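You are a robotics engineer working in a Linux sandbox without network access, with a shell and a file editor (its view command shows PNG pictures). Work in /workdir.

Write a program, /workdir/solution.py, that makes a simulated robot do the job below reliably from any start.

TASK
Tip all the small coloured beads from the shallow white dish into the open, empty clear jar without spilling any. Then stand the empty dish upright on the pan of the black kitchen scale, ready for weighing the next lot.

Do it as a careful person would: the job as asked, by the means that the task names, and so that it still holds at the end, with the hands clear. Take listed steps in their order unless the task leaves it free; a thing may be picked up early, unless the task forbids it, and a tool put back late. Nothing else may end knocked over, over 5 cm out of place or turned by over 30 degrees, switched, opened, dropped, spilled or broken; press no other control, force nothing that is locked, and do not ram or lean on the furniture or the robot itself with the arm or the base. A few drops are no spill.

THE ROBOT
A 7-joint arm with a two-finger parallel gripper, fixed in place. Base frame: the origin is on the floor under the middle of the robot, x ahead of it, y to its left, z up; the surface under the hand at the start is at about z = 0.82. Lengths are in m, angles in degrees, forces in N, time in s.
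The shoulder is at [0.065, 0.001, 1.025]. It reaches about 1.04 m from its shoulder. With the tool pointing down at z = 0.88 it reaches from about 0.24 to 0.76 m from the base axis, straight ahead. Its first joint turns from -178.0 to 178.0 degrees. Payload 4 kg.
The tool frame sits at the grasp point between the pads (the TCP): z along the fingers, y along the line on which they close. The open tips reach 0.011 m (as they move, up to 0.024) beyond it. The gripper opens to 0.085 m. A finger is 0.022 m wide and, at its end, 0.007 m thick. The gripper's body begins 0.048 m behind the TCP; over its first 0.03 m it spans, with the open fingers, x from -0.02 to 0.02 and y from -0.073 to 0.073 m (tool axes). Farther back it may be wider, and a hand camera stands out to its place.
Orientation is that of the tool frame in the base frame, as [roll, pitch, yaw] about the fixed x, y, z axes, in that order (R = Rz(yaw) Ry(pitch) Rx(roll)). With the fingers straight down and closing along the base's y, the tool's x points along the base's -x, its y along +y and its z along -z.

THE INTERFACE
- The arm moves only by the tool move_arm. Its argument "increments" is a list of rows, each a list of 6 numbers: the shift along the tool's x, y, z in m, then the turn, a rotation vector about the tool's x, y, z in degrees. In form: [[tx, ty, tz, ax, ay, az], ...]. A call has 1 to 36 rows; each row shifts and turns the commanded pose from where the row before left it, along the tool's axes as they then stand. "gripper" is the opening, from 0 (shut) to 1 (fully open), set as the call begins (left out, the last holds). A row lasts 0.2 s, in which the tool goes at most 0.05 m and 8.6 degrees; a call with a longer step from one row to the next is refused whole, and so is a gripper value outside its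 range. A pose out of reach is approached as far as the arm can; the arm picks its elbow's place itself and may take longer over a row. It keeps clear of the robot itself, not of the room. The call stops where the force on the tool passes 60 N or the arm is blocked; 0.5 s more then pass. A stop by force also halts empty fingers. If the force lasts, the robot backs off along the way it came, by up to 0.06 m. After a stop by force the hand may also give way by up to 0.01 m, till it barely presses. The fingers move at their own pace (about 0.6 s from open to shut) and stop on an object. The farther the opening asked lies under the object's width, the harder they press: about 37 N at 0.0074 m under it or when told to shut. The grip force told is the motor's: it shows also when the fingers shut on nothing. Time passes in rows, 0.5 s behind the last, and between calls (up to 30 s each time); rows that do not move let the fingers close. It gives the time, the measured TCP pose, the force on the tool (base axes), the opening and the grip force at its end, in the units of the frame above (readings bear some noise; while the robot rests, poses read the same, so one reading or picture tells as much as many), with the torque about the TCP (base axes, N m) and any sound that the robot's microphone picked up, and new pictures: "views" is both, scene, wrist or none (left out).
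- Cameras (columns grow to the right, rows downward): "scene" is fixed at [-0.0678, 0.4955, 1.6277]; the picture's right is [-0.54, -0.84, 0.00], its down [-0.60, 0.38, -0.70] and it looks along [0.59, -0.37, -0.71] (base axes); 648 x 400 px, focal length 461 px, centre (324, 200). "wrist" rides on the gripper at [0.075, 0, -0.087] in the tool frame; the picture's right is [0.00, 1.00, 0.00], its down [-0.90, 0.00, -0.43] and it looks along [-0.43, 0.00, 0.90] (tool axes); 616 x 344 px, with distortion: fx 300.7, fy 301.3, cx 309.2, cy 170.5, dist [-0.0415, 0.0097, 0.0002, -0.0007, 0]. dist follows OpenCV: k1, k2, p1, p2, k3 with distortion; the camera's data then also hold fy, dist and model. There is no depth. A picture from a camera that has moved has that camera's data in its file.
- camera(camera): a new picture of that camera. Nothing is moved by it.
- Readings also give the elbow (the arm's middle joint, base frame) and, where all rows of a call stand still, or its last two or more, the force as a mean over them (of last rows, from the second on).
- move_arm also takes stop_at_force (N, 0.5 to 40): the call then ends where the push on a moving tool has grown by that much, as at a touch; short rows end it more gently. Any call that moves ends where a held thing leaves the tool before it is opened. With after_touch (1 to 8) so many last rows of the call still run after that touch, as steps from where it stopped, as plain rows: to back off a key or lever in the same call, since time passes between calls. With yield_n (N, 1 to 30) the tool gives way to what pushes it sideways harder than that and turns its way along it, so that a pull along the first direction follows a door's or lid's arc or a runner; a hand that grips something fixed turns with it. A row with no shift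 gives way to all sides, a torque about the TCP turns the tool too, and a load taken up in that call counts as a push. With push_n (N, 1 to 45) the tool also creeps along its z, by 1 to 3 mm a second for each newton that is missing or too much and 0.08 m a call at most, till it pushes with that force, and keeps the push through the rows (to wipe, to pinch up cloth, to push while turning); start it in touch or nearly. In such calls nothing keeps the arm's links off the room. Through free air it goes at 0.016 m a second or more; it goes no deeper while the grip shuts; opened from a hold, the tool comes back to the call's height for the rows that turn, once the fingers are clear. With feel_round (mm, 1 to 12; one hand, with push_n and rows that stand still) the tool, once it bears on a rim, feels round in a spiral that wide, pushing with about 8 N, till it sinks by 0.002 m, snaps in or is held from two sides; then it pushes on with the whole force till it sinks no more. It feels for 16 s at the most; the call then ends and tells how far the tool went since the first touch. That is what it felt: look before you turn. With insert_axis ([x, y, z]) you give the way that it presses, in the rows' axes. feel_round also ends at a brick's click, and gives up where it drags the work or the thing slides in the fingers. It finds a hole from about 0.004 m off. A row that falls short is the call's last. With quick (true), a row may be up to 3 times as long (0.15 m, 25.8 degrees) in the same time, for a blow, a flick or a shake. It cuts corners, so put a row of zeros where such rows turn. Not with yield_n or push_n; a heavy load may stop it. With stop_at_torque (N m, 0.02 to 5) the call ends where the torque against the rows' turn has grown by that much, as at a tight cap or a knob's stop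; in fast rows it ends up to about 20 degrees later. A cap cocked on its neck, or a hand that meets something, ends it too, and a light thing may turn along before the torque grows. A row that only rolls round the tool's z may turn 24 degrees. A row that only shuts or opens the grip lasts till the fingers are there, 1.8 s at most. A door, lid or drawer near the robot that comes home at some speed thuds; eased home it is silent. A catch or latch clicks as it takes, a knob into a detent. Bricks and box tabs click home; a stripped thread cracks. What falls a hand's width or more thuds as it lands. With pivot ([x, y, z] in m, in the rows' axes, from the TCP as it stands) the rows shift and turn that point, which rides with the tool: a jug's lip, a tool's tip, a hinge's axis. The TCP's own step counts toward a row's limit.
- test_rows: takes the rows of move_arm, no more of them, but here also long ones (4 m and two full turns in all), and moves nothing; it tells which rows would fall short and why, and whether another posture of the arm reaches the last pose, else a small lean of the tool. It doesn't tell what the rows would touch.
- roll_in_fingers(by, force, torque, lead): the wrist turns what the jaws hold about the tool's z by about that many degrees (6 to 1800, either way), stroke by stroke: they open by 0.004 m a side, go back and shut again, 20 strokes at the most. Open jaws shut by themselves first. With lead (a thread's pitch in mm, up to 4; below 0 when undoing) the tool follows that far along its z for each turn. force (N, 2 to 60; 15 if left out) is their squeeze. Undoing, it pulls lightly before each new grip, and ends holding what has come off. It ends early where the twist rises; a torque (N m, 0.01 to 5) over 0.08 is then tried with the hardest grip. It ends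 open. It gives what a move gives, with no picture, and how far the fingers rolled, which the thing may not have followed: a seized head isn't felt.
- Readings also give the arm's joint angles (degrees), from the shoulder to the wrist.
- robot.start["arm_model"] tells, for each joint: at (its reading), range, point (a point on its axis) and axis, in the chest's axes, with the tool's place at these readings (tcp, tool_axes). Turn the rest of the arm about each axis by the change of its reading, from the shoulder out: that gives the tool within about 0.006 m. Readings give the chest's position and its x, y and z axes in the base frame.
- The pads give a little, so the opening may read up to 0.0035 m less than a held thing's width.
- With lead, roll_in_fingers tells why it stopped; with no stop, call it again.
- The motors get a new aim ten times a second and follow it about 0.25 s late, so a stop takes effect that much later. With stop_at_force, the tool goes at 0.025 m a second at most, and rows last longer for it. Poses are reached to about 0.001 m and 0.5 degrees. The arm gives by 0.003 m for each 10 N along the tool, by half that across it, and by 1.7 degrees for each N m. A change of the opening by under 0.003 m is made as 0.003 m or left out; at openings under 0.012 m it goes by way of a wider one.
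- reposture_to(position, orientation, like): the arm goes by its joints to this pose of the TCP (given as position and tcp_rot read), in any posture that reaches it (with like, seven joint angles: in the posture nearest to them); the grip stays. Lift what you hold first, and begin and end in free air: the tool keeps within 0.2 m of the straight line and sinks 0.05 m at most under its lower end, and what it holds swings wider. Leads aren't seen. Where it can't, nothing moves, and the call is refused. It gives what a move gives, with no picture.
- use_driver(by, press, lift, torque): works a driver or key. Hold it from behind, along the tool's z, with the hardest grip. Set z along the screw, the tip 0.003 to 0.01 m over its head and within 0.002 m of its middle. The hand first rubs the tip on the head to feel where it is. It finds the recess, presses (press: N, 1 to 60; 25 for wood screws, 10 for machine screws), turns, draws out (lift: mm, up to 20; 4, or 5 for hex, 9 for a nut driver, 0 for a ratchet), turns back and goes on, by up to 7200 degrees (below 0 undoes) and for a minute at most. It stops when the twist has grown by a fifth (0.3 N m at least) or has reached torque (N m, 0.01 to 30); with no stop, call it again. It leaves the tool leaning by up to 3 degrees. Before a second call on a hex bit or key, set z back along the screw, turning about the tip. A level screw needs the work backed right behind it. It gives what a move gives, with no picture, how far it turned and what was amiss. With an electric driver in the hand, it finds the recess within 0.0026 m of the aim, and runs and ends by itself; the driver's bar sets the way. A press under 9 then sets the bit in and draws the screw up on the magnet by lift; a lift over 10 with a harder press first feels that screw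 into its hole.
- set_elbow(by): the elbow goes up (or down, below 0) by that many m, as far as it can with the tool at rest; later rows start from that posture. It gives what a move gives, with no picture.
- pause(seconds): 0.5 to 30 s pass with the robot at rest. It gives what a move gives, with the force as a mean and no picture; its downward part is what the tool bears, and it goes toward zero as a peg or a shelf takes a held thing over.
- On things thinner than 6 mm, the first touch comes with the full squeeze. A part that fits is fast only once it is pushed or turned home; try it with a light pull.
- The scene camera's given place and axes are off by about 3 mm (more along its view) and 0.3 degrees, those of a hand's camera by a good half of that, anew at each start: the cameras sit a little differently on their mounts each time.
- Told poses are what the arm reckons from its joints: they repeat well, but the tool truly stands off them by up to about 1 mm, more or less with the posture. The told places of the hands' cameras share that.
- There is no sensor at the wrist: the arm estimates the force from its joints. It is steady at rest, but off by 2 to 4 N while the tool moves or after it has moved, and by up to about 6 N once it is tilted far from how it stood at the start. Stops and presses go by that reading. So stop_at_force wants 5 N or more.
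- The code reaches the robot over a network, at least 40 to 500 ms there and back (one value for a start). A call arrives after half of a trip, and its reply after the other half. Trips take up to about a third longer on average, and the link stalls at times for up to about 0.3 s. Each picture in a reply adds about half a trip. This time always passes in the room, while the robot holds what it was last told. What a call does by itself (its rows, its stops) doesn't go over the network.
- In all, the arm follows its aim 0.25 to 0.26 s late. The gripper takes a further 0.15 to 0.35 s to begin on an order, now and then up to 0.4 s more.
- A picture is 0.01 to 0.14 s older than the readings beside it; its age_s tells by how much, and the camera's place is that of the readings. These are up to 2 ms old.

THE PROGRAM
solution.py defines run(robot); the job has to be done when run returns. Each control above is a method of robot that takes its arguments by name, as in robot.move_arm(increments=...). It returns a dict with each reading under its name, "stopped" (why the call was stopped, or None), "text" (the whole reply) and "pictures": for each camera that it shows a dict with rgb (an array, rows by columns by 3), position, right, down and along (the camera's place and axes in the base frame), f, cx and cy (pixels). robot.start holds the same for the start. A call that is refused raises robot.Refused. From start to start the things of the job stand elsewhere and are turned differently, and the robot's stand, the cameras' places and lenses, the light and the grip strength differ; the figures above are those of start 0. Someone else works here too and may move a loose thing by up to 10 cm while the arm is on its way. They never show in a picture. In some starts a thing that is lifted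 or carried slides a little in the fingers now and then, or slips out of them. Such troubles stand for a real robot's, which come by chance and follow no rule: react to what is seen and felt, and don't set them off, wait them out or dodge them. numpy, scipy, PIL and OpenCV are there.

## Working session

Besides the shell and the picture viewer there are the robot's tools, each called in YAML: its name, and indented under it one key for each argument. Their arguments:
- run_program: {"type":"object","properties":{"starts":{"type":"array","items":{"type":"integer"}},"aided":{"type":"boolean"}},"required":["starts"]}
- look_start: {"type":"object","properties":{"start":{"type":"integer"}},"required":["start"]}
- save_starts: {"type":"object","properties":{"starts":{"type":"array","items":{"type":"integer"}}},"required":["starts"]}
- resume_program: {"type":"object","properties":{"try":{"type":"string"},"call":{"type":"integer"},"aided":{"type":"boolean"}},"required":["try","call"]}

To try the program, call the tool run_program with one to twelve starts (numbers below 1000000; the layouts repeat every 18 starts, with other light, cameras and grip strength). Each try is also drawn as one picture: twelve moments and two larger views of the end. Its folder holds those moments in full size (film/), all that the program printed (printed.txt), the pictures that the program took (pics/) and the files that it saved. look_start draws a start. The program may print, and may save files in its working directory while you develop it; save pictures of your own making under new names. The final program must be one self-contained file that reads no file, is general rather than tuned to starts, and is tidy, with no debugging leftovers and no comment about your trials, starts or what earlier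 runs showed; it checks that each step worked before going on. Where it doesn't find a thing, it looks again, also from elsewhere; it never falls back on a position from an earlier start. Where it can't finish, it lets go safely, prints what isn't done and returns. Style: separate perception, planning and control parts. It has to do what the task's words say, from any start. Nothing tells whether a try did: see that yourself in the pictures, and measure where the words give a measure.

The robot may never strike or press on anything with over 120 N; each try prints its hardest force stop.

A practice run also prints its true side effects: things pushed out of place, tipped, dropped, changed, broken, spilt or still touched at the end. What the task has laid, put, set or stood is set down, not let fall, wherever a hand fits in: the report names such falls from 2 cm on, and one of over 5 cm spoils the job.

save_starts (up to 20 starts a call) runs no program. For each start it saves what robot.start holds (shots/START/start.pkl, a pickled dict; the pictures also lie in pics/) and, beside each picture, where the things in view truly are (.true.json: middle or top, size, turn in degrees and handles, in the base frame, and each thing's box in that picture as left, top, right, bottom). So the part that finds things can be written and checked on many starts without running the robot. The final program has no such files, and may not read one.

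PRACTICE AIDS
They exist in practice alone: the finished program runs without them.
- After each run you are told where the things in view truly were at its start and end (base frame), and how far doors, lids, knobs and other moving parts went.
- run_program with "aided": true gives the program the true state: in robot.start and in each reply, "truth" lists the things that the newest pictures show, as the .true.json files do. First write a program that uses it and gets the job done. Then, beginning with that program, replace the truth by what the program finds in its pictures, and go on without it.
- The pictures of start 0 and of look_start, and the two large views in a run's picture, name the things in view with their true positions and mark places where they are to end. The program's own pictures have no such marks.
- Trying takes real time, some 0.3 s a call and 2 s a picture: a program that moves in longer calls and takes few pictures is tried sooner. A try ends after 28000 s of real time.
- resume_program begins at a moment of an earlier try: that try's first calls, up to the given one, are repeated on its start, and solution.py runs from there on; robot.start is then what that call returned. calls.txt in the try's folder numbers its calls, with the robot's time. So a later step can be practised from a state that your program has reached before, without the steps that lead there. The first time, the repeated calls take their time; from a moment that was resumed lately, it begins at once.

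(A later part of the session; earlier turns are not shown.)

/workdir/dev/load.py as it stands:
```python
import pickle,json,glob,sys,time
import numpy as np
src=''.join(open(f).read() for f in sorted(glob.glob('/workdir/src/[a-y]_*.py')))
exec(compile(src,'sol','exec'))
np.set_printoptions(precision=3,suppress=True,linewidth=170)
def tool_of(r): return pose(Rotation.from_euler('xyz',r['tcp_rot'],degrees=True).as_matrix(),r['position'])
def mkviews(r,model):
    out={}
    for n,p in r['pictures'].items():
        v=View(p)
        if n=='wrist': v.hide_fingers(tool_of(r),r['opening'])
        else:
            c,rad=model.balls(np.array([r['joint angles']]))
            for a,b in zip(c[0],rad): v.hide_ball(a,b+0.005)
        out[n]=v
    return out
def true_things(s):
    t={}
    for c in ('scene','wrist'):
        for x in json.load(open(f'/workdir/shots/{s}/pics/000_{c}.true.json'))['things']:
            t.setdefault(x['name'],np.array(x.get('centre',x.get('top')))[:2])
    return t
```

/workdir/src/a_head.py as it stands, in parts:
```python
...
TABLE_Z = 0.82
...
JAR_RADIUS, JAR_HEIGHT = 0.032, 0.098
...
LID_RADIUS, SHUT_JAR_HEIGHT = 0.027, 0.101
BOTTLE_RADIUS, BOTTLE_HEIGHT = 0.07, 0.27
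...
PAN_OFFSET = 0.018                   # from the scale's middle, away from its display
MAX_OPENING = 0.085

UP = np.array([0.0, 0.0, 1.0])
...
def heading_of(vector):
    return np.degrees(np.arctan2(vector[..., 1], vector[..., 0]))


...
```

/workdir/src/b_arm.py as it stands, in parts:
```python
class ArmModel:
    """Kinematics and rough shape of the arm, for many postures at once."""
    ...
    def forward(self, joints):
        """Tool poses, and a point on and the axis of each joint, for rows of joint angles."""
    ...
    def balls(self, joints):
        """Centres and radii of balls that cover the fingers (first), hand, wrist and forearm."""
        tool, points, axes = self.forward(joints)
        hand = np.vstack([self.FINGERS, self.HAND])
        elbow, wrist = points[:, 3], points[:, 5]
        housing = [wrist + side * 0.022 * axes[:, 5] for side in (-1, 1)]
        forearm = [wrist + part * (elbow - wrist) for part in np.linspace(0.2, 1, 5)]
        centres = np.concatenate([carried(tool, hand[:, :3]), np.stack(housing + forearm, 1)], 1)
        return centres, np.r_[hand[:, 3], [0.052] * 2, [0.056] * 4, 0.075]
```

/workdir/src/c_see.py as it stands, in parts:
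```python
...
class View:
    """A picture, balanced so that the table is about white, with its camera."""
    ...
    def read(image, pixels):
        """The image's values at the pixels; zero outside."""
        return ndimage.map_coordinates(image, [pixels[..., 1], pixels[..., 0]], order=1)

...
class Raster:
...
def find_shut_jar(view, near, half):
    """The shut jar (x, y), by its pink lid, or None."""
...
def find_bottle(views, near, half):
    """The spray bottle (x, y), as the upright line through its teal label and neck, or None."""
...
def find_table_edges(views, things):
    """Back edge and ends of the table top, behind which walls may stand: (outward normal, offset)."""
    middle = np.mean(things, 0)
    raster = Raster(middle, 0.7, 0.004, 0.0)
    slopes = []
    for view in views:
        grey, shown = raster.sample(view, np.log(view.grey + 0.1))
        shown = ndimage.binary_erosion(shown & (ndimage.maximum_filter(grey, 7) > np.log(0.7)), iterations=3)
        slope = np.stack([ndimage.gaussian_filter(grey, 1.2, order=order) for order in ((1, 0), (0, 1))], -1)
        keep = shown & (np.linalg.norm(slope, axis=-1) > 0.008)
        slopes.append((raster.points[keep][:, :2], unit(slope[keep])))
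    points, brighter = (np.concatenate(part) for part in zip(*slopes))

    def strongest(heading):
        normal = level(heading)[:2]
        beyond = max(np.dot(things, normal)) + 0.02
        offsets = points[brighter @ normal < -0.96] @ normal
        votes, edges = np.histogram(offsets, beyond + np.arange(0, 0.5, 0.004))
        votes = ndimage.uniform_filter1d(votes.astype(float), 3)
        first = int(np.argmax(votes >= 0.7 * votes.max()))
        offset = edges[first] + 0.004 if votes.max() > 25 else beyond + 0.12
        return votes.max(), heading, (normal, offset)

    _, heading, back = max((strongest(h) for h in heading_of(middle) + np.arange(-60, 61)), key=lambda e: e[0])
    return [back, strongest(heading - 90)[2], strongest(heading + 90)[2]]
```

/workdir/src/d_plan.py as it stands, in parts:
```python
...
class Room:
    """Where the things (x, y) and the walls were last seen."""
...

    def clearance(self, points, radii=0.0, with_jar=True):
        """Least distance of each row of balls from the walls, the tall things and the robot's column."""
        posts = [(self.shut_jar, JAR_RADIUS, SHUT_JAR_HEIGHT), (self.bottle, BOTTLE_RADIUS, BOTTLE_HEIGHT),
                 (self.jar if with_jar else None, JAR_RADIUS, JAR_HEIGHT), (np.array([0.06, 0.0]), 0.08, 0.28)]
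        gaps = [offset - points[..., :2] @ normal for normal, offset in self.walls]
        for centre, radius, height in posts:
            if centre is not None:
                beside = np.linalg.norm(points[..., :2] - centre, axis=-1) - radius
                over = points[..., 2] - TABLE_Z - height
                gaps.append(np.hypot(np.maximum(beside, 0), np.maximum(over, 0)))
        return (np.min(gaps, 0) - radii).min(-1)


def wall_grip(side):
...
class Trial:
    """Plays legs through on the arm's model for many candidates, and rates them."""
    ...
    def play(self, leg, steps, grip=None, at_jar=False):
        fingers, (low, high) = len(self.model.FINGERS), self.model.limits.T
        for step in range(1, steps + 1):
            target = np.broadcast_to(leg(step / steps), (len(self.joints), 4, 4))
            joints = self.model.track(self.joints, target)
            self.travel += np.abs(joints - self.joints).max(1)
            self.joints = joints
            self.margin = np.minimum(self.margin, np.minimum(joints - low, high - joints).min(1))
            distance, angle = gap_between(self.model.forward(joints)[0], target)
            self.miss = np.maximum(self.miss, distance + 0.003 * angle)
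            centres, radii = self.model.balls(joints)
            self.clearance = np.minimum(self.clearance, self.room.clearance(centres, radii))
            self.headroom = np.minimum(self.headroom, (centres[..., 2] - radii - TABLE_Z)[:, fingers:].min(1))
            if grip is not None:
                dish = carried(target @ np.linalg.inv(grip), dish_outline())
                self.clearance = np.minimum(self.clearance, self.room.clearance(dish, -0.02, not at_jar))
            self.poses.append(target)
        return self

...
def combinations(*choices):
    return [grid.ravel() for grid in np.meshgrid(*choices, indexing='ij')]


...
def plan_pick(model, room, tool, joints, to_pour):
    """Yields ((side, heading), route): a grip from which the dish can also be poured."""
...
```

```bash
cd /workdir; cat > dev/q3.py <<'EOF'
exec(open('/workdir/dev/load.py').read())
for s in map(int,sys.argv[1:]):
    st=pickle.load(open(f'shots/{s}/start.pkl','rb')); M=ArmModel(st); V=mkviews(st,M); T=true_things(s)
    v=V['scene']; near=(v.origin+v.axes[2]*(TABLE_Z-v.origin[2])/v.axes[2][2])[:2]
    pk=find_shut_jar(v,near,0.6); b=find_bottle(V.values(),near,0.7)
    W=find_table_edges(V.values(),[T['bead jar'],T['sorting dish'],T['kitchen scale pan']]+[x for x in (pk,b) if x is not None])
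    room=Room(T['sorting dish'],0,T['bead jar'],T['kitchen scale pan'],pk,b,W)
    q=np.array([heading_of(room.dish),0,0,90,0,62,0.]); tool=M.forward(q[None])[0][0]
    keep=[]; ot=Trial.ranking
    def rk(self,c=0.):
        r=ot(self,c); keep.append((self,r)); return r
    Trial.ranking=rk
    t0=time.time(); P=list(plan_pick(M,room,tool,q,True)); Trial.ranking=ot
    tr,r=keep[0]
    a,b_,c,d=tr.margin>3,tr.clearance>0.008,tr.headroom>0.036,tr.miss<0.006
    print(s,'m',a.sum(),'c',b_.sum(),'h',c.sum(),'miss',d.sum(),'mc',(a&b_).sum(),'m+miss',(a&d).sum(),'m c miss',(a&b_&d).sum(),'best head',tr.headroom[a&d].max() if (a&d).any() else None,'all',len(r), 'tool',tool[:3,3],tool[:3,2], '%.1f'%(time.time()-t0))
EOF
python3 dev/q3.py $(seq 0 17); cat dev/base.py dev/e4.py
```

```text
0 m 75 c 75 h 175 miss 59 mc 1 m+miss 55 m c miss 0 best head 0.03978251230139496 all 0 tool [0.396 0.313 1.172] [ 0.345  0.319 -0.883] 1.7
1 m 57 c 56 h 217 miss 71 mc 0 m+miss 57 m c miss 0 best head 0.039869078041157024 all 0 tool [0.338 0.366 1.172] [ 0.285  0.373 -0.883] 1.6
2 m 68 c 65 h 224 miss 71 mc 0 m+miss 60 m c miss 0 best head 0.039779996816244334 all 0 tool [0.339 0.365 1.172] [ 0.287  0.372 -0.883] 1.6
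3 m 73 c 135 h 253 miss 82 mc 2 m+miss 71 m c miss 1 best head 0.039777185616624244 all 0 tool [0.418 0.289 1.172] [ 0.366  0.294 -0.883] 1.5
4 m 0 c 7 h 172 miss 0 mc 0 m+miss 0 m c miss 0 best head None all 0 tool [0.299 0.393 1.172] [ 0.245  0.4   -0.883] 1.6
5 m 63 c 102 h 290 miss 79 mc 0 m+miss 57 m c miss 0 best head 0.03978545386102095 all 0 tool [0.34  0.364 1.172] [ 0.287  0.371 -0.883] 1.4
6 m 70 c 197 h 222 miss 80 mc 0 m+miss 70 m c miss 0 best head 0.03637980897039539 all 0 tool [0.41  0.298 1.172] [ 0.358  0.303 -0.883] 1.5
7 m 68 c 94 h 204 miss 68 mc 0 m+miss 63 m c miss 0 best head 0.039787238935477864 all 0 tool [0.288 0.399 1.172] [ 0.234  0.407 -0.883] 1.5
8 m 79 c 10 h 164 miss 79 mc 0 m+miss 66 m c miss 0 best head 0.03976063287963172 all 0 tool [0.326 0.375 1.172] [ 0.273  0.382 -0.883] 1.5
9 m 70 c 170 h 186 miss 66 mc 4 m+miss 66 m c miss 3 best head 0.03977249642556813 all 1 tool [0.381 0.329 1.172] [ 0.329  0.335 -0.883] 1.6
10 m 73 c 128 h 263 miss 77 mc 1 m+miss 67 m c miss 0 best head 0.03977630068381521 all 0 tool [0.347 0.359 1.172] [ 0.294  0.366 -0.883] 1.6
11 m 72 c 81 h 192 miss 72 mc 1 m+miss 63 m c miss 0 best head 0.03975568758637438 all 0 tool [0.519 0.016 1.172] [ 0.469  0.015 -0.883] 1.4
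12 m 30 c 37 h 380 miss 39 mc 0 m+miss 22 m c miss 0 best head 0.03978571209619319 all 0 tool [0.259 0.415 1.172] [ 0.204  0.423 -0.883] 1.5
13 m 8 c 87 h 290 miss 23 mc 0 m+miss 6 m c miss 0 best head 0.039775474545676426 all 0 tool [0.342 0.363 1.173] [ 0.289  0.37  -0.883] 1.5
14 m 79 c 40 h 132 miss 109 mc 0 m+miss 78 m c miss 0 best head 0.04069243807855427 all 0 tool [0.42  0.285 1.172] [ 0.369  0.29  -0.883] 1.5
15 m 64 c 57 h 203 miss 57 mc 0 m+miss 56 m c miss 0 best head 0.03978419193788896 all 0 tool [0.303 0.39  1.172] [ 0.249  0.398 -0.883] 1.5
16 m 56 c 96 h 188 miss 73 mc 0 m+miss 50 m c miss 0 best head 0.039853882078732084 all 0 tool [0.35  0.357 1.172] [ 0.297  0.364 -0.883] 1.6
17 m 75 c 108 h 145 miss 99 mc 11 m+miss 58 m c miss 4 best head 0.039787673093972575 all 2 tool [0.367 0.342 1.172] [ 0.315  0.348 -0.883] 1.5
import numpy as np, cv2, pickle
from scipy.spatial.transform import Rotation as Rot

def pose_of(r):
    return np.array(r['position'],float), Rot.from_euler('xyz', r['tcp_rot'], degrees=True).as_matrix()

def rows_through(p, R, poses):
    rows=[]
    for q,Q in poses:
        rows.append([*(R.T@(q-p)), *Rot.from_matrix(R.T@Q).as_rotvec(degrees=True)])
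        p,R=q,Q
    return [[float(v) for v in r] for r in rows]

def line(p,R,q,Q,step=0.04,turn=7.):
    rv=Rot.from_matrix(R.T@Q).as_rotvec()
    n=int(max(1,np.ceil(np.linalg.norm(q-p)/step),np.ceil(np.degrees(np.linalg.norm(rv))/turn)))
    return [(p+(q-p)*k/n, R@Rot.from_rotvec(rv*k/n).as_matrix()) for k in range(1,n+1)]

class Arm:
    def __init__(s,robot):
        s.robot=robot; s.last=robot.start; s.log=[]; s.verbose=False
    @property
    def pose(s): return pose_of(s.last)
    def follow(s,poses,views=None,**kw):
        while poses:
            part,poses=poses[:36],poses[36:]
            k=dict(kw)
            if views and not poses: k['views']=views
            s.last=s.robot.move_arm(increments=rows_through(*s.pose,part),**k)
            p,R=s.pose
            if s.last['stopped'] or s.verbose: print('t',s.last['t'],'err',np.round((p-part[-1][0])*1000,1),np.round(np.degrees(Rot.from_matrix(R.T@part[-1][1]).magnitude()),2),s.last['stopped'],s.last['joint angles'],s.last['contact_force'],s.last['ft_torque'],s.last['opening'],s.last['gripper_force'])
        s.log.append(s.last)
        return s.last
    def go(s,q,Q,step=0.04,turn=7.,**kw):
        return s.follow(line(*s.pose,np.array(q,float),Q,step,turn),**kw)
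    def save(s):
        pickle.dump(s.log,open('log.pkl','wb'))

CAM=np.array([0.075,0,-0.087])
def look_pose(target,dist,az,el):
    """camera looks at the target; az: heading of the view, el: angle under the horizon"""
    az,el=np.radians([az,el])
    h=np.array([np.cos(az),np.sin(az),0]); up=np.array([0,0,1.])
    along=h*np.cos(el)-up*np.sin(el)
    down=h*np.sin(el)+up*np.cos(el)
    right=np.cross(down,along)
    T=np.array([[0,1,0],[-0.9028,0,-0.4302],[-0.4302,0,0.9028]]).T
    R=np.column_stack([right,down,along])@np.linalg.inv(T)
    R=Rot.from_matrix(R).as_matrix()
    c=np.array(target)-dist*along
    return c-R@CAM,R
def truth(r,name,key='centre'):
    return [t for t in r['truth'] if t['name']==name]

UP=np.array([0,0,1.])
RIM=0.0593
def dish_rot(head,tilt): return Rot.from_euler('ZY',[head,tilt],degrees=True).as_matrix()
def grip_in_dish(side,lean=17.,above=0.003,r=0.0580):
    a=np.radians(lean); z=np.array([np.sin(a),0,-np.cos(a)]); x=np.array([0,side,0.])
    return np.array([-r,0,0])-z*above, np.column_stack([x,np.cross(z,x),z])
def tool_for(c,D,g): return c+D@g[0], D@g[1]
def tool_for_lip(lip,D,g): return tool_for(lip-D@[RIM,0,0],D,g)
def slant(gam,kap,side,lean=21.5,depth=0.020,r=0.0568):
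    g,k,a=np.radians([gam,kap,lean])
    out=np.array([np.cos(g),side*np.sin(g),0]); t=np.array([np.sin(g),-side*np.cos(g),0])
    w=-out*np.sin(a)-UP*np.cos(a)
    z=w*np.cos(k)+t*np.sin(k); x=t*np.cos(k)-w*np.sin(k)
    d0=depth-0.024*np.cos(k)-0.011*np.sin(k)
    return out*r+w*d0-t*0.007*kap/45, np.column_stack([x,np.cross(z,x),z]), w
def run(robot):
    a=Arm(robot)
    tr={}
    for x in robot.start['truth']: tr.setdefault(x['name'],x)
    D=np.array(tr['sorting dish']['centre'][:2]+[0.860]); J=np.array(tr['bead jar']['centre'][:2]+[0.918]); S=np.array(tr['kitchen scale pan']['top'])
    h=-55; u=dish_rot(h,0)[:,0]
    g=slant(135,40,1)
    p,R=look_pose([0.38,0.38,0.82],0.45,225,95)
    r=robot.reposture_to(position=list(p),orientation=list(Rot.from_matrix(R).as_euler('xyz',degrees=True)),like=[45,0,0,80,0,70,0]); print(r['text']); a.last=r
    a.go(p,R,views='both')
    Dg=dish_rot(-10,0); w=Dg@g[2]
    p,R=tool_for(D,Dg,g)
    a.go(p+0.15*UP,R)
    a.go(p-0.06*w,R,gripper=0.35,views='wrist')
    a.go(p,R,step=0.01)
    a.follow([(p,R)]*4,gripper=0.0,views='both');print(a.last['opening'],a.last['contact_force'])
    a.go(p+0.13*UP,R,step=0.01,views='wrist')
    print([(x['centre'],x['tilt']) for x in a.last['truth'] if x['name']=='sorting dish'],D)
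    def at(t):
        return tool_for_lip(J-0.007*u+np.interp(t,[0,30,60,75,110],[0.06,0.04,0.014,0.005,0.002])*UP,dish_rot(h,t),g)
    a.go(*at(0),step=0.015,turn=4)
    t0=0
    for t in [50,70,85,95,105,115,125,135,145]:
        st=2.5 if t<=70 else 0.5
        a.follow([at(x) for x in np.linspace(t0,t,int(np.ceil((t-t0)/st))+1)[1:]],views='both' if t in (50,145) else 'wrist')
        print(t,[(x['centre'],x['tilt']) for x in a.last['truth'] if x['name']=='sorting dish'],a.last['opening'],a.last['joint angles'])
        t0=t
    a.follow([at(x) for x in np.arange(140,-1,-5)])
    p,R=tool_for(S+0.040*UP,dish_rot(-30,0),g); w=dish_rot(-30,0)@g[2]
    a.go(p+0.10*UP,R,step=0.02,views='wrist')
    a.go(p+0.01*UP,R,step=0.02)
    a.go(p-0.005*UP,R,step=0.002,stop_at_force=6)
    a.follow([a.pose]*4,gripper=0.35)
    a.go(a.pose[0]-0.12*w,R,step=0.02,views='both')
    a.go(*look_pose(J,0.2,225,95),views='wrist')
    a.save()
```

```bash
cd /workdir; cat > dev/q4.py <<'EOF'
exec(open('/workdir/dev/load.py').read())
def detail(room,points,radii):
    posts = {'shut':(room.shut_jar, JAR_RADIUS, SHUT_JAR_HEIGHT), 'bottle':(room.bottle, BOTTLE_RADIUS, BOTTLE_HEIGHT),
                 'jar':(room.jar, JAR_RADIUS, JAR_HEIGHT), 'col':(np.array([0.06, 0.0]), 0.08, 0.28)}
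    g={n:offset - points[..., :2] @ normal-radii for n,(normal, offset) in zip(('back','right','left'),room.walls)}
    for n,(centre, radius, height) in posts.items():
        if centre is not None:
            beside = np.linalg.norm(points[..., :2] - centre, axis=-1) - radius
            over = points[..., 2] - TABLE_Z - height
            g[n]=np.hypot(np.maximum(beside, 0), np.maximum(over, 0))-radii
    return g
for s in map(int,sys.argv[1:]):
    st=pickle.load(open(f'shots/{s}/start.pkl','rb')); M=ArmModel(st); V=mkviews(st,M); T=true_things(s)
    v=V['scene']; near=(v.origin+v.axes[2]*(TABLE_Z-v.origin[2])/v.axes[2][2])[:2]
    pk=find_shut_jar(v,near,0.6); b=find_bottle(V.values(),near,0.7)
    W=find_table_edges(V.values(),[T['bead jar'],T['sorting dish'],T['kitchen scale pan']]+[x for x in (pk,b) if x is not None])
    room=Room(T['sorting dish'],0,T['bead jar'],T['kitchen scale pan'],pk,b,W)
    print(s,room)
    q=np.array([heading_of(room.dish),0,0,90,0,62,0.]); tool=M.forward(q[None])[0][0]
    keep=[]; ot=Trial.ranking; ob=M.balls; hist=[]
    def bl(j):
        hist.append(j.copy()); return ob(j)
    M.balls=bl
    def rk(self,c=0.):
        r=ot(self,c); keep.append((self,r)); return r
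    Trial.ranking=rk
    t0=time.time(); P=list(plan_pick(M,room,tool,q,True)); Trial.ranking=ot
    tr,r=keep[0]; H=np.array(hist)
    side, heading, turn = combinations((1, -1), HEADINGS, HEADINGS)
    for i in np.where((tr.margin>3)&(tr.miss<0.006))[0][::3]:
        c,rad=ob(H[:,i]); g=detail(room,c,rad)
        print(side[i],heading[i],heading[i]+turn[i],'m%.0f c%.3f h%.3f'%(tr.margin[i],tr.clearance[i],tr.headroom[i]),np.round(tr.joints[i]),{n:(round(x.min(),3),*map(int,np.unravel_index(x.argmin(),x.shape))) for n,x in g.items() if x.min()<0.02})
EOF
python3 dev/q4.py 1 0 | sed 's/np.float64//g'
```

```text
1 Room(dish=array([0.364, 0.475]), dish_base=0, jar=array([0.35 , 0.267]), pan=array([0.642, 0.147]), shut_jar=array([0.463, 0.572]), bottle=array([0.84 , 0.054]), walls=[(array([0.699, 0.715]), (0.7569258873595165)), (array([ 0.715, -0.699]), (0.6873231143938532)), (array([-0.715,  0.699]), (0.16357026763710109))])
1 -60.0 -90.0 m3 c-0.233 h0.040 [-16.  63.   8. 137. -77. 111.  64.] {'left': ((-0.233), 13, 15)}
1 -60.0 -45.0 m3 c-0.233 h0.039 [-10.  66. -11.  88. -63. 112.  13.] {'left': ((-0.233), 13, 15)}
1 -45.0 -60.0 m10 c-0.233 h0.040 [-14.  62.  -7. 104. -68. 107.  27.] {'left': ((-0.233), 13, 15)}
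1 -30.0 -75.0 m10 c-0.215 h0.040 [-17.  60.   0. 121. -74. 107.  43.] {'left': ((-0.215), 13, 15)}
1 -15.0 -75.0 m10 c-0.179 h0.040 [-16.  60.   1. 121. -74. 107.  43.] {'left': ((-0.179), 13, 15)}
1 0.0 -75.0 m8 c-0.130 h0.040 [-15.  60.   2. 121. -74. 109.  44.] {'left': ((-0.13), 15, 14)}
1 90.0 150.0 m5 c-0.198 h0.040 [102.  64.  17.  96.  46. 112.  69.] {'left': ((-0.198), 43, 14), 'jar': ((0.013), 17, 6)}
1 105.0 165.0 m9 c-0.190 h0.040 [107.  61.  13. 112.  51. 103.  56.] {'left': ((-0.19), 44, 20), 'jar': ((0.015), 15, 4)}
1 135.0 150.0 m5 c-0.198 h0.040 [102.  64.  18.  96.  46. 112.  70.] {'left': ((-0.198), 43, 14)}
-1 -15.0 -90.0 m5 c-0.212 h0.040 [-20.  60.  -3. 123. -56. 103. -41.] {'left': ((-0.212), 13, 15)}
-1 0.0 -75.0 m7 c-0.175 h0.040 [-16.  62.  -8. 107. -51. 110. -57.] {'left': ((-0.175), 20, 15)}
-1 30.0 -90.0 m4 c-0.111 h0.040 [-18.  60.   0. 123. -56. 105. -40.] {'left': ((-0.111), 23, 15)}
-1 75.0 135.0 m12 c-0.205 h0.039 [101.  65.  17.  94.  62. 105. -14.] {'left': ((-0.205), 44, 14), 'jar': ((0.016), 17, 6)}
-1 105.0 135.0 m8 c-0.205 h0.040 [ 97.  64.  11.  93.  64. 109. -16.] {'left': ((-0.205), 43, 14), 'jar': ((0.016), 17, 7)}
-1 120.0 135.0 m10 c-0.205 h0.040 [ 99.  64.  15.  94.  63. 107. -15.] {'left': ((-0.205), 44, 14)}
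-1 135.0 120.0 m3 c-0.198 h0.036 [ 93.  70.  19.  77.  58. 114.  -2.] {'left': ((-0.198), 44, 14)}
-1 135.0 165.0 m14 c-0.183 h0.040 [106.  60.   3. 126.  75. 103. -48.] {'left': ((-0.183), 44, 20)}
-1 150.0 150.0 m15 c-0.187 h0.040 [105.  61.  11. 110.  69. 102. -30.] {'left': ((-0.187), 43, 14)}
-1 165.0 135.0 m11 c-0.205 h0.040 [100.  65.  16.  94.  63. 106. -15.] {'back': ((0.001), 15, 9), 'left': ((-0.205), 44, 14), 'shut': ((0.009), 15, 1)}
0 Room(dish=array([0.371, 0.343]), dish_base=0, jar=array([0.555, 0.284]), pan=array([0.637, 0.072]), shut_jar=array([0.447, 0.498]), bottle=array([0.864, 0.024]), walls=[(array([0.707, 0.707]), (0.7526135735411592)), (array([ 0.707, -0.707]), (0.7140676071182814)), (array([-0.707,  0.707]), (0.12794228093943694))])
1 -75.0 -105.0 m8 c-0.159 h-0.062 [-57. 118. -93. 119. -29.   2.   5.] {'left': ((-0.159), 13, 15), 'shut': ((-0.005), 15, 4)}
1 -75.0 -60.0 m15 c-0.159 h0.031 [-21.  84. -45.  53. -53.  94. -17.] {'left': ((-0.159), 13, 15), 'shut': ((-0.005), 15, 4)}
1 -60.0 -75.0 m26 c-0.176 h0.034 [-34.  80. -50.  79. -57.  74.  -1.] {'left': ((-0.176), 13, 15)}
1 -45.0 -90.0 m37 c-0.174 h0.040 [-47.  86. -63. 100. -61.  49.  17.] {'left': ((-0.174), 13, 15)}
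1 -30.0 -105.0 m8 c-0.154 h-0.062 [-57. 118. -93. 119. -29.   2.   5.] {'left': ((-0.154), 13, 15)}
1 -30.0 -60.0 m23 c-0.154 h0.031 [-21.  84. -44.  53. -54.  94. -17.] {'left': ((-0.154), 13, 15)}
1 -15.0 -75.0 m25 c-0.120 h0.035 [-33.  79. -48.  79. -58.  75.  -0.] {'left': ((-0.12), 15, 14)}
1 0.0 -90.0 m13 c-0.079 h0.040 [-44.  81. -56. 100. -68.  56.  20.] {'left': ((-0.079), 15, 14)}
1 15.0 -90.0 m3 c-0.026 h0.040 [-41.  77. -49. 100. -73.  62.  23.] {'left': ((-0.026), 15, 14)}
-1 -180.0 -240.0 m8 c-0.161 h0.031 [84. 83. 52. 56. 48. 90. 20.] {'back': ((0.019), 44, 9), 'left': ((-0.161), 44, 20), 'shut': ((-0.03), 43, 10), 'jar': ((0.001), 17, 7)}
-1 -180.0 -195.0 m8 c-0.300 h-0.054 [120. 115.  94. 122.  23.   1.   5.] {'left': ((-0.3), 42, 20), 'jar': ((0.001), 17, 7)}
-1 90.0 150.0 m9 c-0.281 h0.039 [110.  86.  67. 103.  59.  45. -14.] {'left': ((-0.281), 44, 20), 'shut': ((0.009), 43, 8)}
-1 105.0 135.0 m20 c-0.229 h0.034 [97. 81. 57. 82. 52. 69.  4.] {'left': ((-0.229), 44, 20), 'shut': ((-0.007), 43, 8)}
-1 120.0 120.0 m27 c-0.162 h0.031 [84. 84. 52. 56. 48. 90. 20.] {'back': ((0.019), 44, 9), 'left': ((-0.162), 44, 20), 'shut': ((-0.03), 43, 10), 'jar': ((0.012), 15, 3)}
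-1 120.0 165.0 m11 c-0.300 h-0.055 [120. 115.  94. 122.  18.   1.  10.] {'left': ((-0.3), 42, 20), 'jar': ((0.012), 15, 3)}
-1 135.0 150.0 m36 c-0.287 h0.037 [112.  90.  73. 103.  51.  40.  -8.] {'left': ((-0.287), 44, 20), 'shut': ((0.009), 43, 8), 'jar': ((-0.001), 15, 3)}
-1 150.0 135.0 m31 c-0.231 h0.034 [98. 81. 58. 82. 51. 68.  5.] {'left': ((-0.231), 44, 20), 'shut': ((-0.007), 43, 8), 'jar': ((0.005), 17, 6)}
-1 165.0 120.0 m20 c-0.162 h0.031 [84. 84. 52. 56. 48. 90. 20.] {'back': ((0.019), 44, 9), 'left': ((-0.162), 44, 20), 'shut': ((-0.03), 43, 10), 'jar': ((-0.002), 16, 7)}
-1 165.0 165.0 m11 c-0.300 h-0.054 [120. 115.  94. 122.  21.   1.   7.] {'left': ((-0.3), 42, 20), 'jar': ((-0.002), 16, 7)}
```

```bash
cd /workdir; cat mont.py; ls shots/0/pics; python3 mont.py m.png 3 0.8 $(for s in 0 3 4 5 7 11 12 13 16; do echo shots/$s/pics/000_scene.png; done)
```

```text
import sys,cv2,numpy as np
out,cols,scale=sys.argv[1],int(sys.argv[2]),float(sys.argv[3])
ims=[]
for f in sys.argv[4:]:
    a=cv2.imread(f); a=cv2.resize(a,None,fx=scale,fy=scale,interpolation=cv2.INTER_CUBIC)
    cv2.putText(a,f.split('/')[-1][:-4],(5,18),0,0.55,(0,255,255),1); ims.append(a)
h=max(a.shape[0] for a in ims);w=max(a.shape[1] for a in ims)
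ims=[np.pad(a,((0,h-a.shape[0]),(0,w-a.shape[1]),(0,0))) for a in ims]
while len(ims)%cols: ims.append(np.zeros_like(ims[0]))
cv2.imwrite(out,np.vstack([np.hstack(ims[i:i+cols]) for i in range(0,len(ims),cols)]))
000_scene.json
000_scene.png
000_scene.true.json
000_wrist.json
000_wrist.png
000_wrist.true.json
```

View /workdir/m.png

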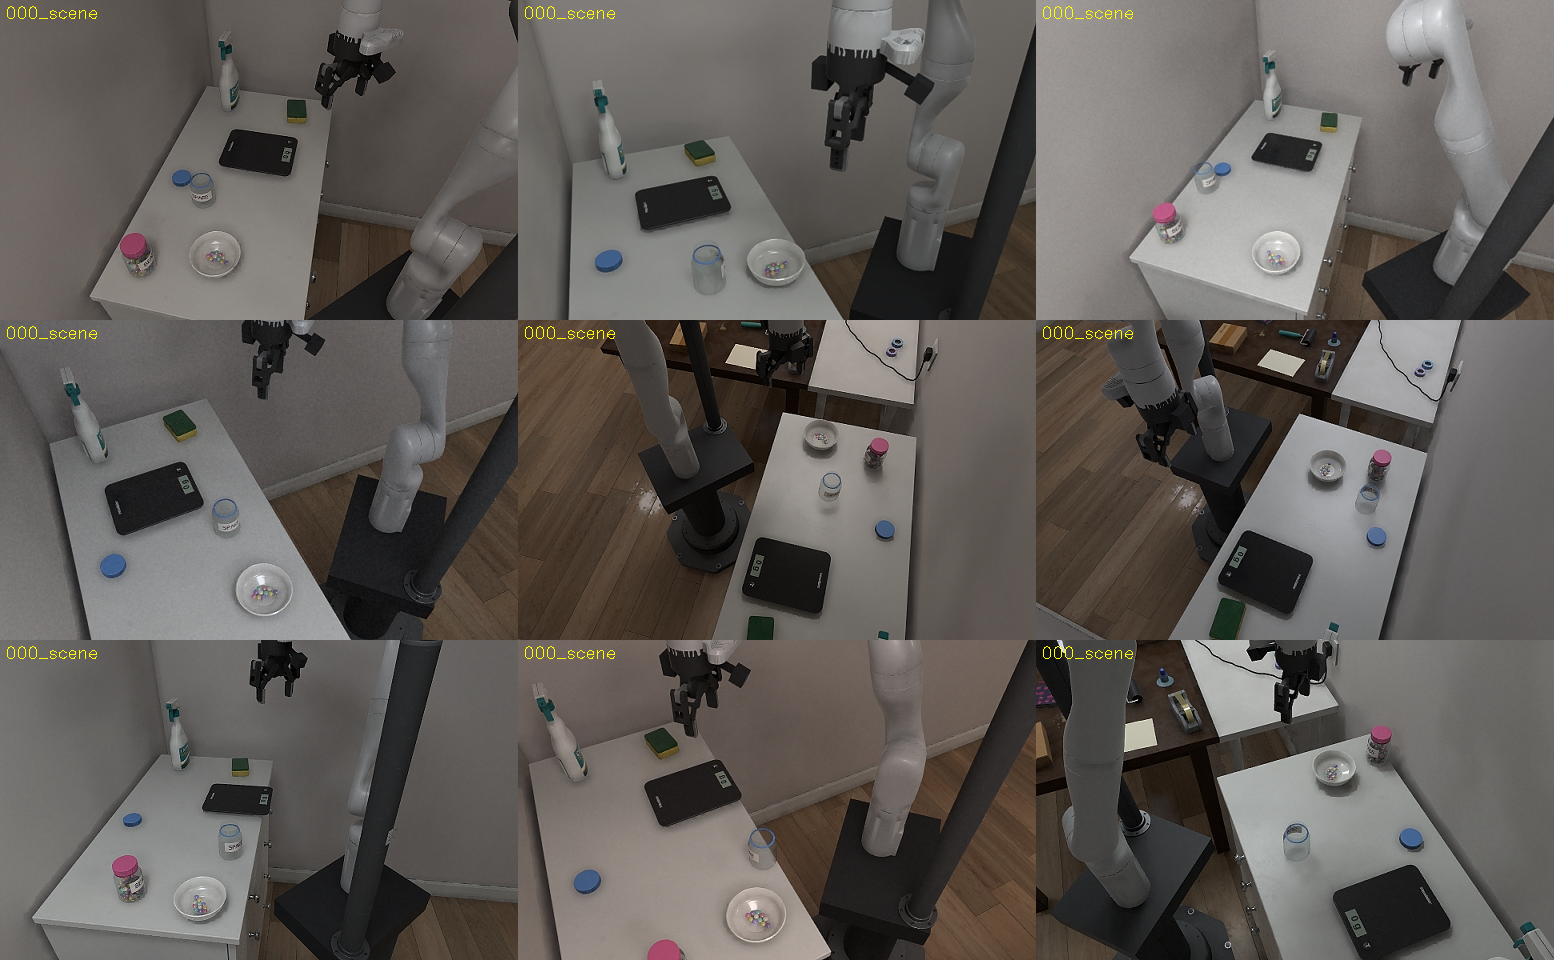

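```bash
cd /workdir; cat > dev/q5.py <<'EOF'
exec(open('/workdir/dev/load.py').read())
for s,(u,v) in {5:(420,584-320),7:(716-518,427-320),12:(355,946-640),13:(918-518,916-640),16:(1135-1036,824-640)}.items():
    st=pickle.load(open(f'shots/{s}/start.pkl','rb')); V=View(st['pictures']['scene'])
    d=np.r_[(np.array([u,v])/0.8-V.middle)/V.focal,1]@V.axes
    print(s,V.origin+d*(0.75-V.origin[2])/d[2],V.origin, st['chest position'], np.array(st['arm_model']['point'])[:2])
EOF
python3 dev/q5.py
```

```text
5 [-0.051  0.169  0.75 ] [0.141 0.759 1.713] [0.0, -0.0001, 1.0248] [[ 0.06   0.    -0.128]
 [ 0.056 -0.003  0.   ]]
7 [-0.041  0.17   0.75 ] [ 0.788 -0.056  1.786] [-0.0, 0.0, 1.0249] [[ 0.06   0.    -0.128]
 [ 0.065 -0.002  0.   ]]
12 [-0.067  0.164  0.75 ] [-0.324  0.65   1.487] [-0.0, 0.0001, 1.0249] [[ 0.06   0.    -0.128]
 [ 0.065  0.003  0.   ]]
13 [-0.066  0.187  0.75 ] [0.098 0.722 1.654] [-0.0001, -0.0001, 1.025] [[ 0.06   0.    -0.128]
 [ 0.06  -0.005  0.   ]]
16 [-0.049  0.163  0.75 ] [ 0.626 -0.273  1.762] [-0.0, 0.0, 1.0249] [[ 0.06   0.    -0.128]
 [ 0.064 -0.003  0.   ]]
```

```bash
cd /workdir; python3 - <<'EOF'
import re
p='src/c_see.py'; s=open(p).read()
s=s.replace('''    """Back edge and ends of the table top, behind which walls may stand: (outward normal, offset)."""''','''    """The table's back edge and right end, along which the walls run: (outward normal, offset)."""''')
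s=s.replace("return [back, strongest(heading - 90)[2], strongest(heading + 90)[2]]","return [back, strongest(heading - 90)[2]]")
open(p,'w').write(s)
p='src/d_plan.py'; s=open(p).read()
s=s.replace('''    def clearance(self, points, radii=0.0, with_jar=True):
        """Least distance of each row of balls from the walls, the tall things and the robot's column."""
        posts = [(self.shut_jar, JAR_RADIUS, SHUT_JAR_HEIGHT), (self.bottle, BOTTLE_RADIUS, BOTTLE_HEIGHT),
                 (self.jar if with_jar else None, JAR_RADIUS, JAR_HEIGHT), (np.array([0.06, 0.0]), 0.08, 0.28)]
        gaps = [offset - points[..., :2] @ normal for normal, offset in self.walls]
        for centre, radius, height in posts:
            if centre is not None:
                beside = np.linalg.norm(points[..., :2] - centre, axis=-1) - radius
                over = points[..., 2] - TABLE_Z - height
                gaps.append(np.hypot(np.maximum(beside, 0), np.maximum(over, 0)))
        return (np.min(gaps, 0) - radii).min(-1)
''','''    def clearance(self, points, radii=0.0, with_jar=True):
        """Least distance of each row of balls from the walls, the tall things and the robot's stand."""
        posts = [(self.shut_jar, JAR_RADIUS, SHUT_JAR_HEIGHT), (self.bottle, BOTTLE_RADIUS, BOTTLE_HEIGHT),
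                 (self.jar if with_jar else None, JAR_RADIUS, JAR_HEIGHT), ROBOT_COLUMN, ROBOT_MAST]
        gaps = [offset - points[..., :2] @ normal for normal, offset in self.walls]
        gaps += [gap_to_post(points, *post) for post in posts if post[0] is not None]
        return (np.min(gaps, 0) - radii).min(-1)


def gap_to_post(points, centre, radius, height):
    beside = np.linalg.norm(points[..., :2] - centre, axis=-1) - radius
    return np.hypot(np.maximum(beside, 0), np.maximum(points[..., 2] - TABLE_Z - height, 0))
''')
s=s.replace('''            centres, radii = self.model.balls(joints)
            self.clearance = np.minimum(self.clearance, self.room.clearance(centres, radii))
''','''            centres, radii = self.model.balls(joints)
            upper_arm = gap_to_post(self.model.upper_arm(joints), *ROBOT_MAST).min(1) - LINK_RADIUS
            self.clearance = np.min([self.clearance, self.room.clearance(centres, radii), upper_arm], 0)
''')
open(p,'w').write(s)
p='src/a_head.py'; s=open(p).read()
s=s.replace('''MAX_OPENING = 0.085
''','''
# The robot. Its stand bears two posts: place (x, y), radius, height over the table.
MAX_OPENING, LINK_RADIUS = 0.085, 0.056
ROBOT_COLUMN, ROBOT_MAST = ((0.06, 0.0), 0.08, 0.28), ((-0.05, 0.17), 0.035, 1.0)
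''')
open(p,'w').write(s)
p='src/b_arm.py'; s=open(p).read()
s=s.replace("[0.052] * 2, [0.056] * 4, 0.075]","[0.052] * 2, [LINK_RADIUS] * 4, 0.075]")
s+='''
    def upper_arm(self, joints):
        """Points along the upper arm's axis."""
        points = self.forward(joints)[1]
        return points[:, 1:2] + np.linspace(0.2, 1, 9)[:, None] * (points[:, 3:4] - points[:, 1:2])
'''
open(p,'w').write(s)
EOF
python3 dev/q3.py $(seq 0 17);  python3 dev/q1.py $(seq 0 17)
```

```text
0 m 75 c 202 h 175 miss 59 mc 34 m+miss 55 m c miss 23 best head 0.03978251230139496 all 6 tool [0.396 0.313 1.172] [ 0.345  0.319 -0.883] 1.8
1 m 57 c 243 h 217 miss 71 mc 30 m+miss 57 m c miss 30 best head 0.039869078041157024 all 27 tool [0.338 0.366 1.172] [ 0.285  0.373 -0.883] 1.8
2 m 68 c 202 h 224 miss 71 mc 27 m+miss 60 m c miss 24 best head 0.039779996816244334 all 5 tool [0.339 0.365 1.172] [ 0.287  0.372 -0.883] 1.8
3 m 73 c 329 h 253 miss 82 mc 31 m+miss 71 m c miss 30 best head 0.039777185616624244 all 6 tool [0.418 0.289 1.172] [ 0.366  0.294 -0.883] 1.7
4 m 0 c 22 h 172 miss 0 mc 0 m+miss 0 m c miss 0 best head None all 0 tool [0.299 0.393 1.172] [ 0.245  0.4   -0.883] 1.7
5 m 63 c 401 h 290 miss 79 mc 31 m+miss 57 m c miss 29 best head 0.03978545386102095 all 22 tool [0.34  0.364 1.172] [ 0.287  0.371 -0.883] 1.7
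6 m 70 c 404 h 222 miss 80 mc 28 m+miss 70 m c miss 28 best head 0.03637980897039539 all 0 tool [0.41  0.298 1.172] [ 0.358  0.303 -0.883] 2.0
7 m 68 c 284 h 204 miss 68 mc 17 m+miss 63 m c miss 16 best head 0.039787238935477864 all 12 tool [0.288 0.399 1.172] [ 0.234  0.407 -0.883] 1.9
8 m 79 c 44 h 164 miss 79 mc 0 m+miss 66 m c miss 0 best head 0.03976063287963172 all 0 tool [0.326 0.375 1.172] [ 0.273  0.382 -0.883] 1.9
9 m 70 c 277 h 186 miss 66 mc 28 m+miss 66 m c miss 24 best head 0.03977249642556813 all 7 tool [0.381 0.329 1.172] [ 0.329  0.335 -0.883] 1.8
10 m 73 c 189 h 263 miss 77 mc 31 m+miss 67 m c miss 28 best head 0.03977630068381521 all 16 tool [0.347 0.359 1.172] [ 0.294  0.366 -0.883] 1.9
11 m 72 c 329 h 192 miss 72 mc 40 m+miss 63 m c miss 37 best head 0.03975568758637438 all 10 tool [0.519 0.016 1.172] [ 0.469  0.015 -0.883] 1.7
12 m 30 c 109 h 380 miss 39 mc 0 m+miss 22 m c miss 0 best head 0.03978571209619319 all 0 tool [0.259 0.415 1.172] [ 0.204  0.423 -0.883] 1.8
13 m 8 c 217 h 290 miss 23 mc 0 m+miss 6 m c miss 0 best head 0.039775474545676426 all 0 tool [0.342 0.363 1.173] [ 0.289  0.37  -0.883] 1.7
14 m 79 c 65 h 132 miss 109 mc 0 m+miss 78 m c miss 0 best head 0.04069243807855427 all 0 tool [0.42  0.285 1.172] [ 0.369  0.29  -0.883] 1.7
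15 m 64 c 238 h 203 miss 57 mc 22 m+miss 56 m c miss 20 best head 0.03978419193788896 all 16 tool [0.303 0.39  1.172] [ 0.249  0.398 -0.883] 1.8
16 m 56 c 355 h 188 miss 73 mc 31 m+miss 50 m c miss 31 best head 0.039853882078732084 all 30 tool [0.35  0.357 1.172] [ 0.297  0.364 -0.883] 1.8
17 m 75 c 205 h 145 miss 99 mc 34 m+miss 58 m c miss 22 best head 0.039787673093972575 all 8 tool [0.367 0.342 1.172] [ 0.315  0.348 -0.883] 1.8
[[ 0.    -0.903 -0.431  0.075]
 [ 1.     0.     0.     0.   ]
 [ 0.    -0.431  0.903 -0.087]
 [ 0.     0.     0.     1.   ]]
0 6 side/head 1 -45.0 pour -90.0 margin 37 clear 0.038 head 0.040 miss 0.0005 travel 278 [-47.  86. -63. 100. -61.  49.  17.] 1.7s 6
1 27 side/head 1 -45.0 pour -60.0 margin 10 clear 0.044 head 0.040 miss 0.0005 travel 290 [-14.  62.  -7. 104. -68. 107.  27.] 1.8s 7
2 5 side/head 1 -30.0 pour -75.0 margin 36 clear 0.022 head 0.040 miss 0.0007 travel 292 [-35.  89. -67. 106. -60.  43.  19.] 1.9s 5
3 6 side/head 1 -45.0 pour -75.0 margin 31 clear 0.044 head 0.040 miss 0.0006 travel 300 [-40.  83. -58. 107. -59.  54.  18.] 1.7s 5
4 none
5 22 side/head 1 -60.0 pour -90.0 margin 17 clear 0.042 head 0.040 miss 0.0013 travel 316 [-31.  61.  -8. 122. -79. 100.  43.] 1.7s 8
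6 none
7 12 side/head 1 -45.0 pour -60.0 margin 23 clear 0.018 head 0.037 miss 0.0002 travel 266 [-20.  72. -35.  87. -64.  86.   7.] 1.7s 4
8 none
9 7 side/head 1 -45.0 pour -90.0 margin 35 clear 0.043 head 0.037 miss 0.0004 travel 273 [-43.  90. -68.  92. -54.  46.   9.] 1.9s 7
10 16 side/head 1 -60.0 pour -60.0 margin 23 clear 0.039 head 0.037 miss 0.0003 travel 277 [-23.  75. -44.  93. -61.  77.   9.] 1.8s 6
11 10 side/head 1 -105.0 pour -120.0 margin 29 clear 0.018 head 0.037 miss 0.0003 travel 267 [-79.  83. -59.  93. -57.  59.   8.] 1.7s 9
12 none
13 none
14 none
15 16 side/head 1 -45.0 pour -90.0 margin 23 clear 0.023 head 0.040 miss 0.0006 travel 299 [-37.  63. -18. 109. -78.  94.  30.] 1.8s 5
16 30 side/head 1 -30.0 pour -75.0 margin 14 clear 0.044 head 0.040 miss 0.0006 travel 271 [-25.  62.  -9. 108. -72. 103.  29.] 1.9s 12
17 8 side/head 1 -30.0 pour -90.0 margin 31 clear 0.039 head 0.040 miss 0.0008 travel 289 [-45.  95. -73. 104. -59.  34.  20.] 1.7s 5
```

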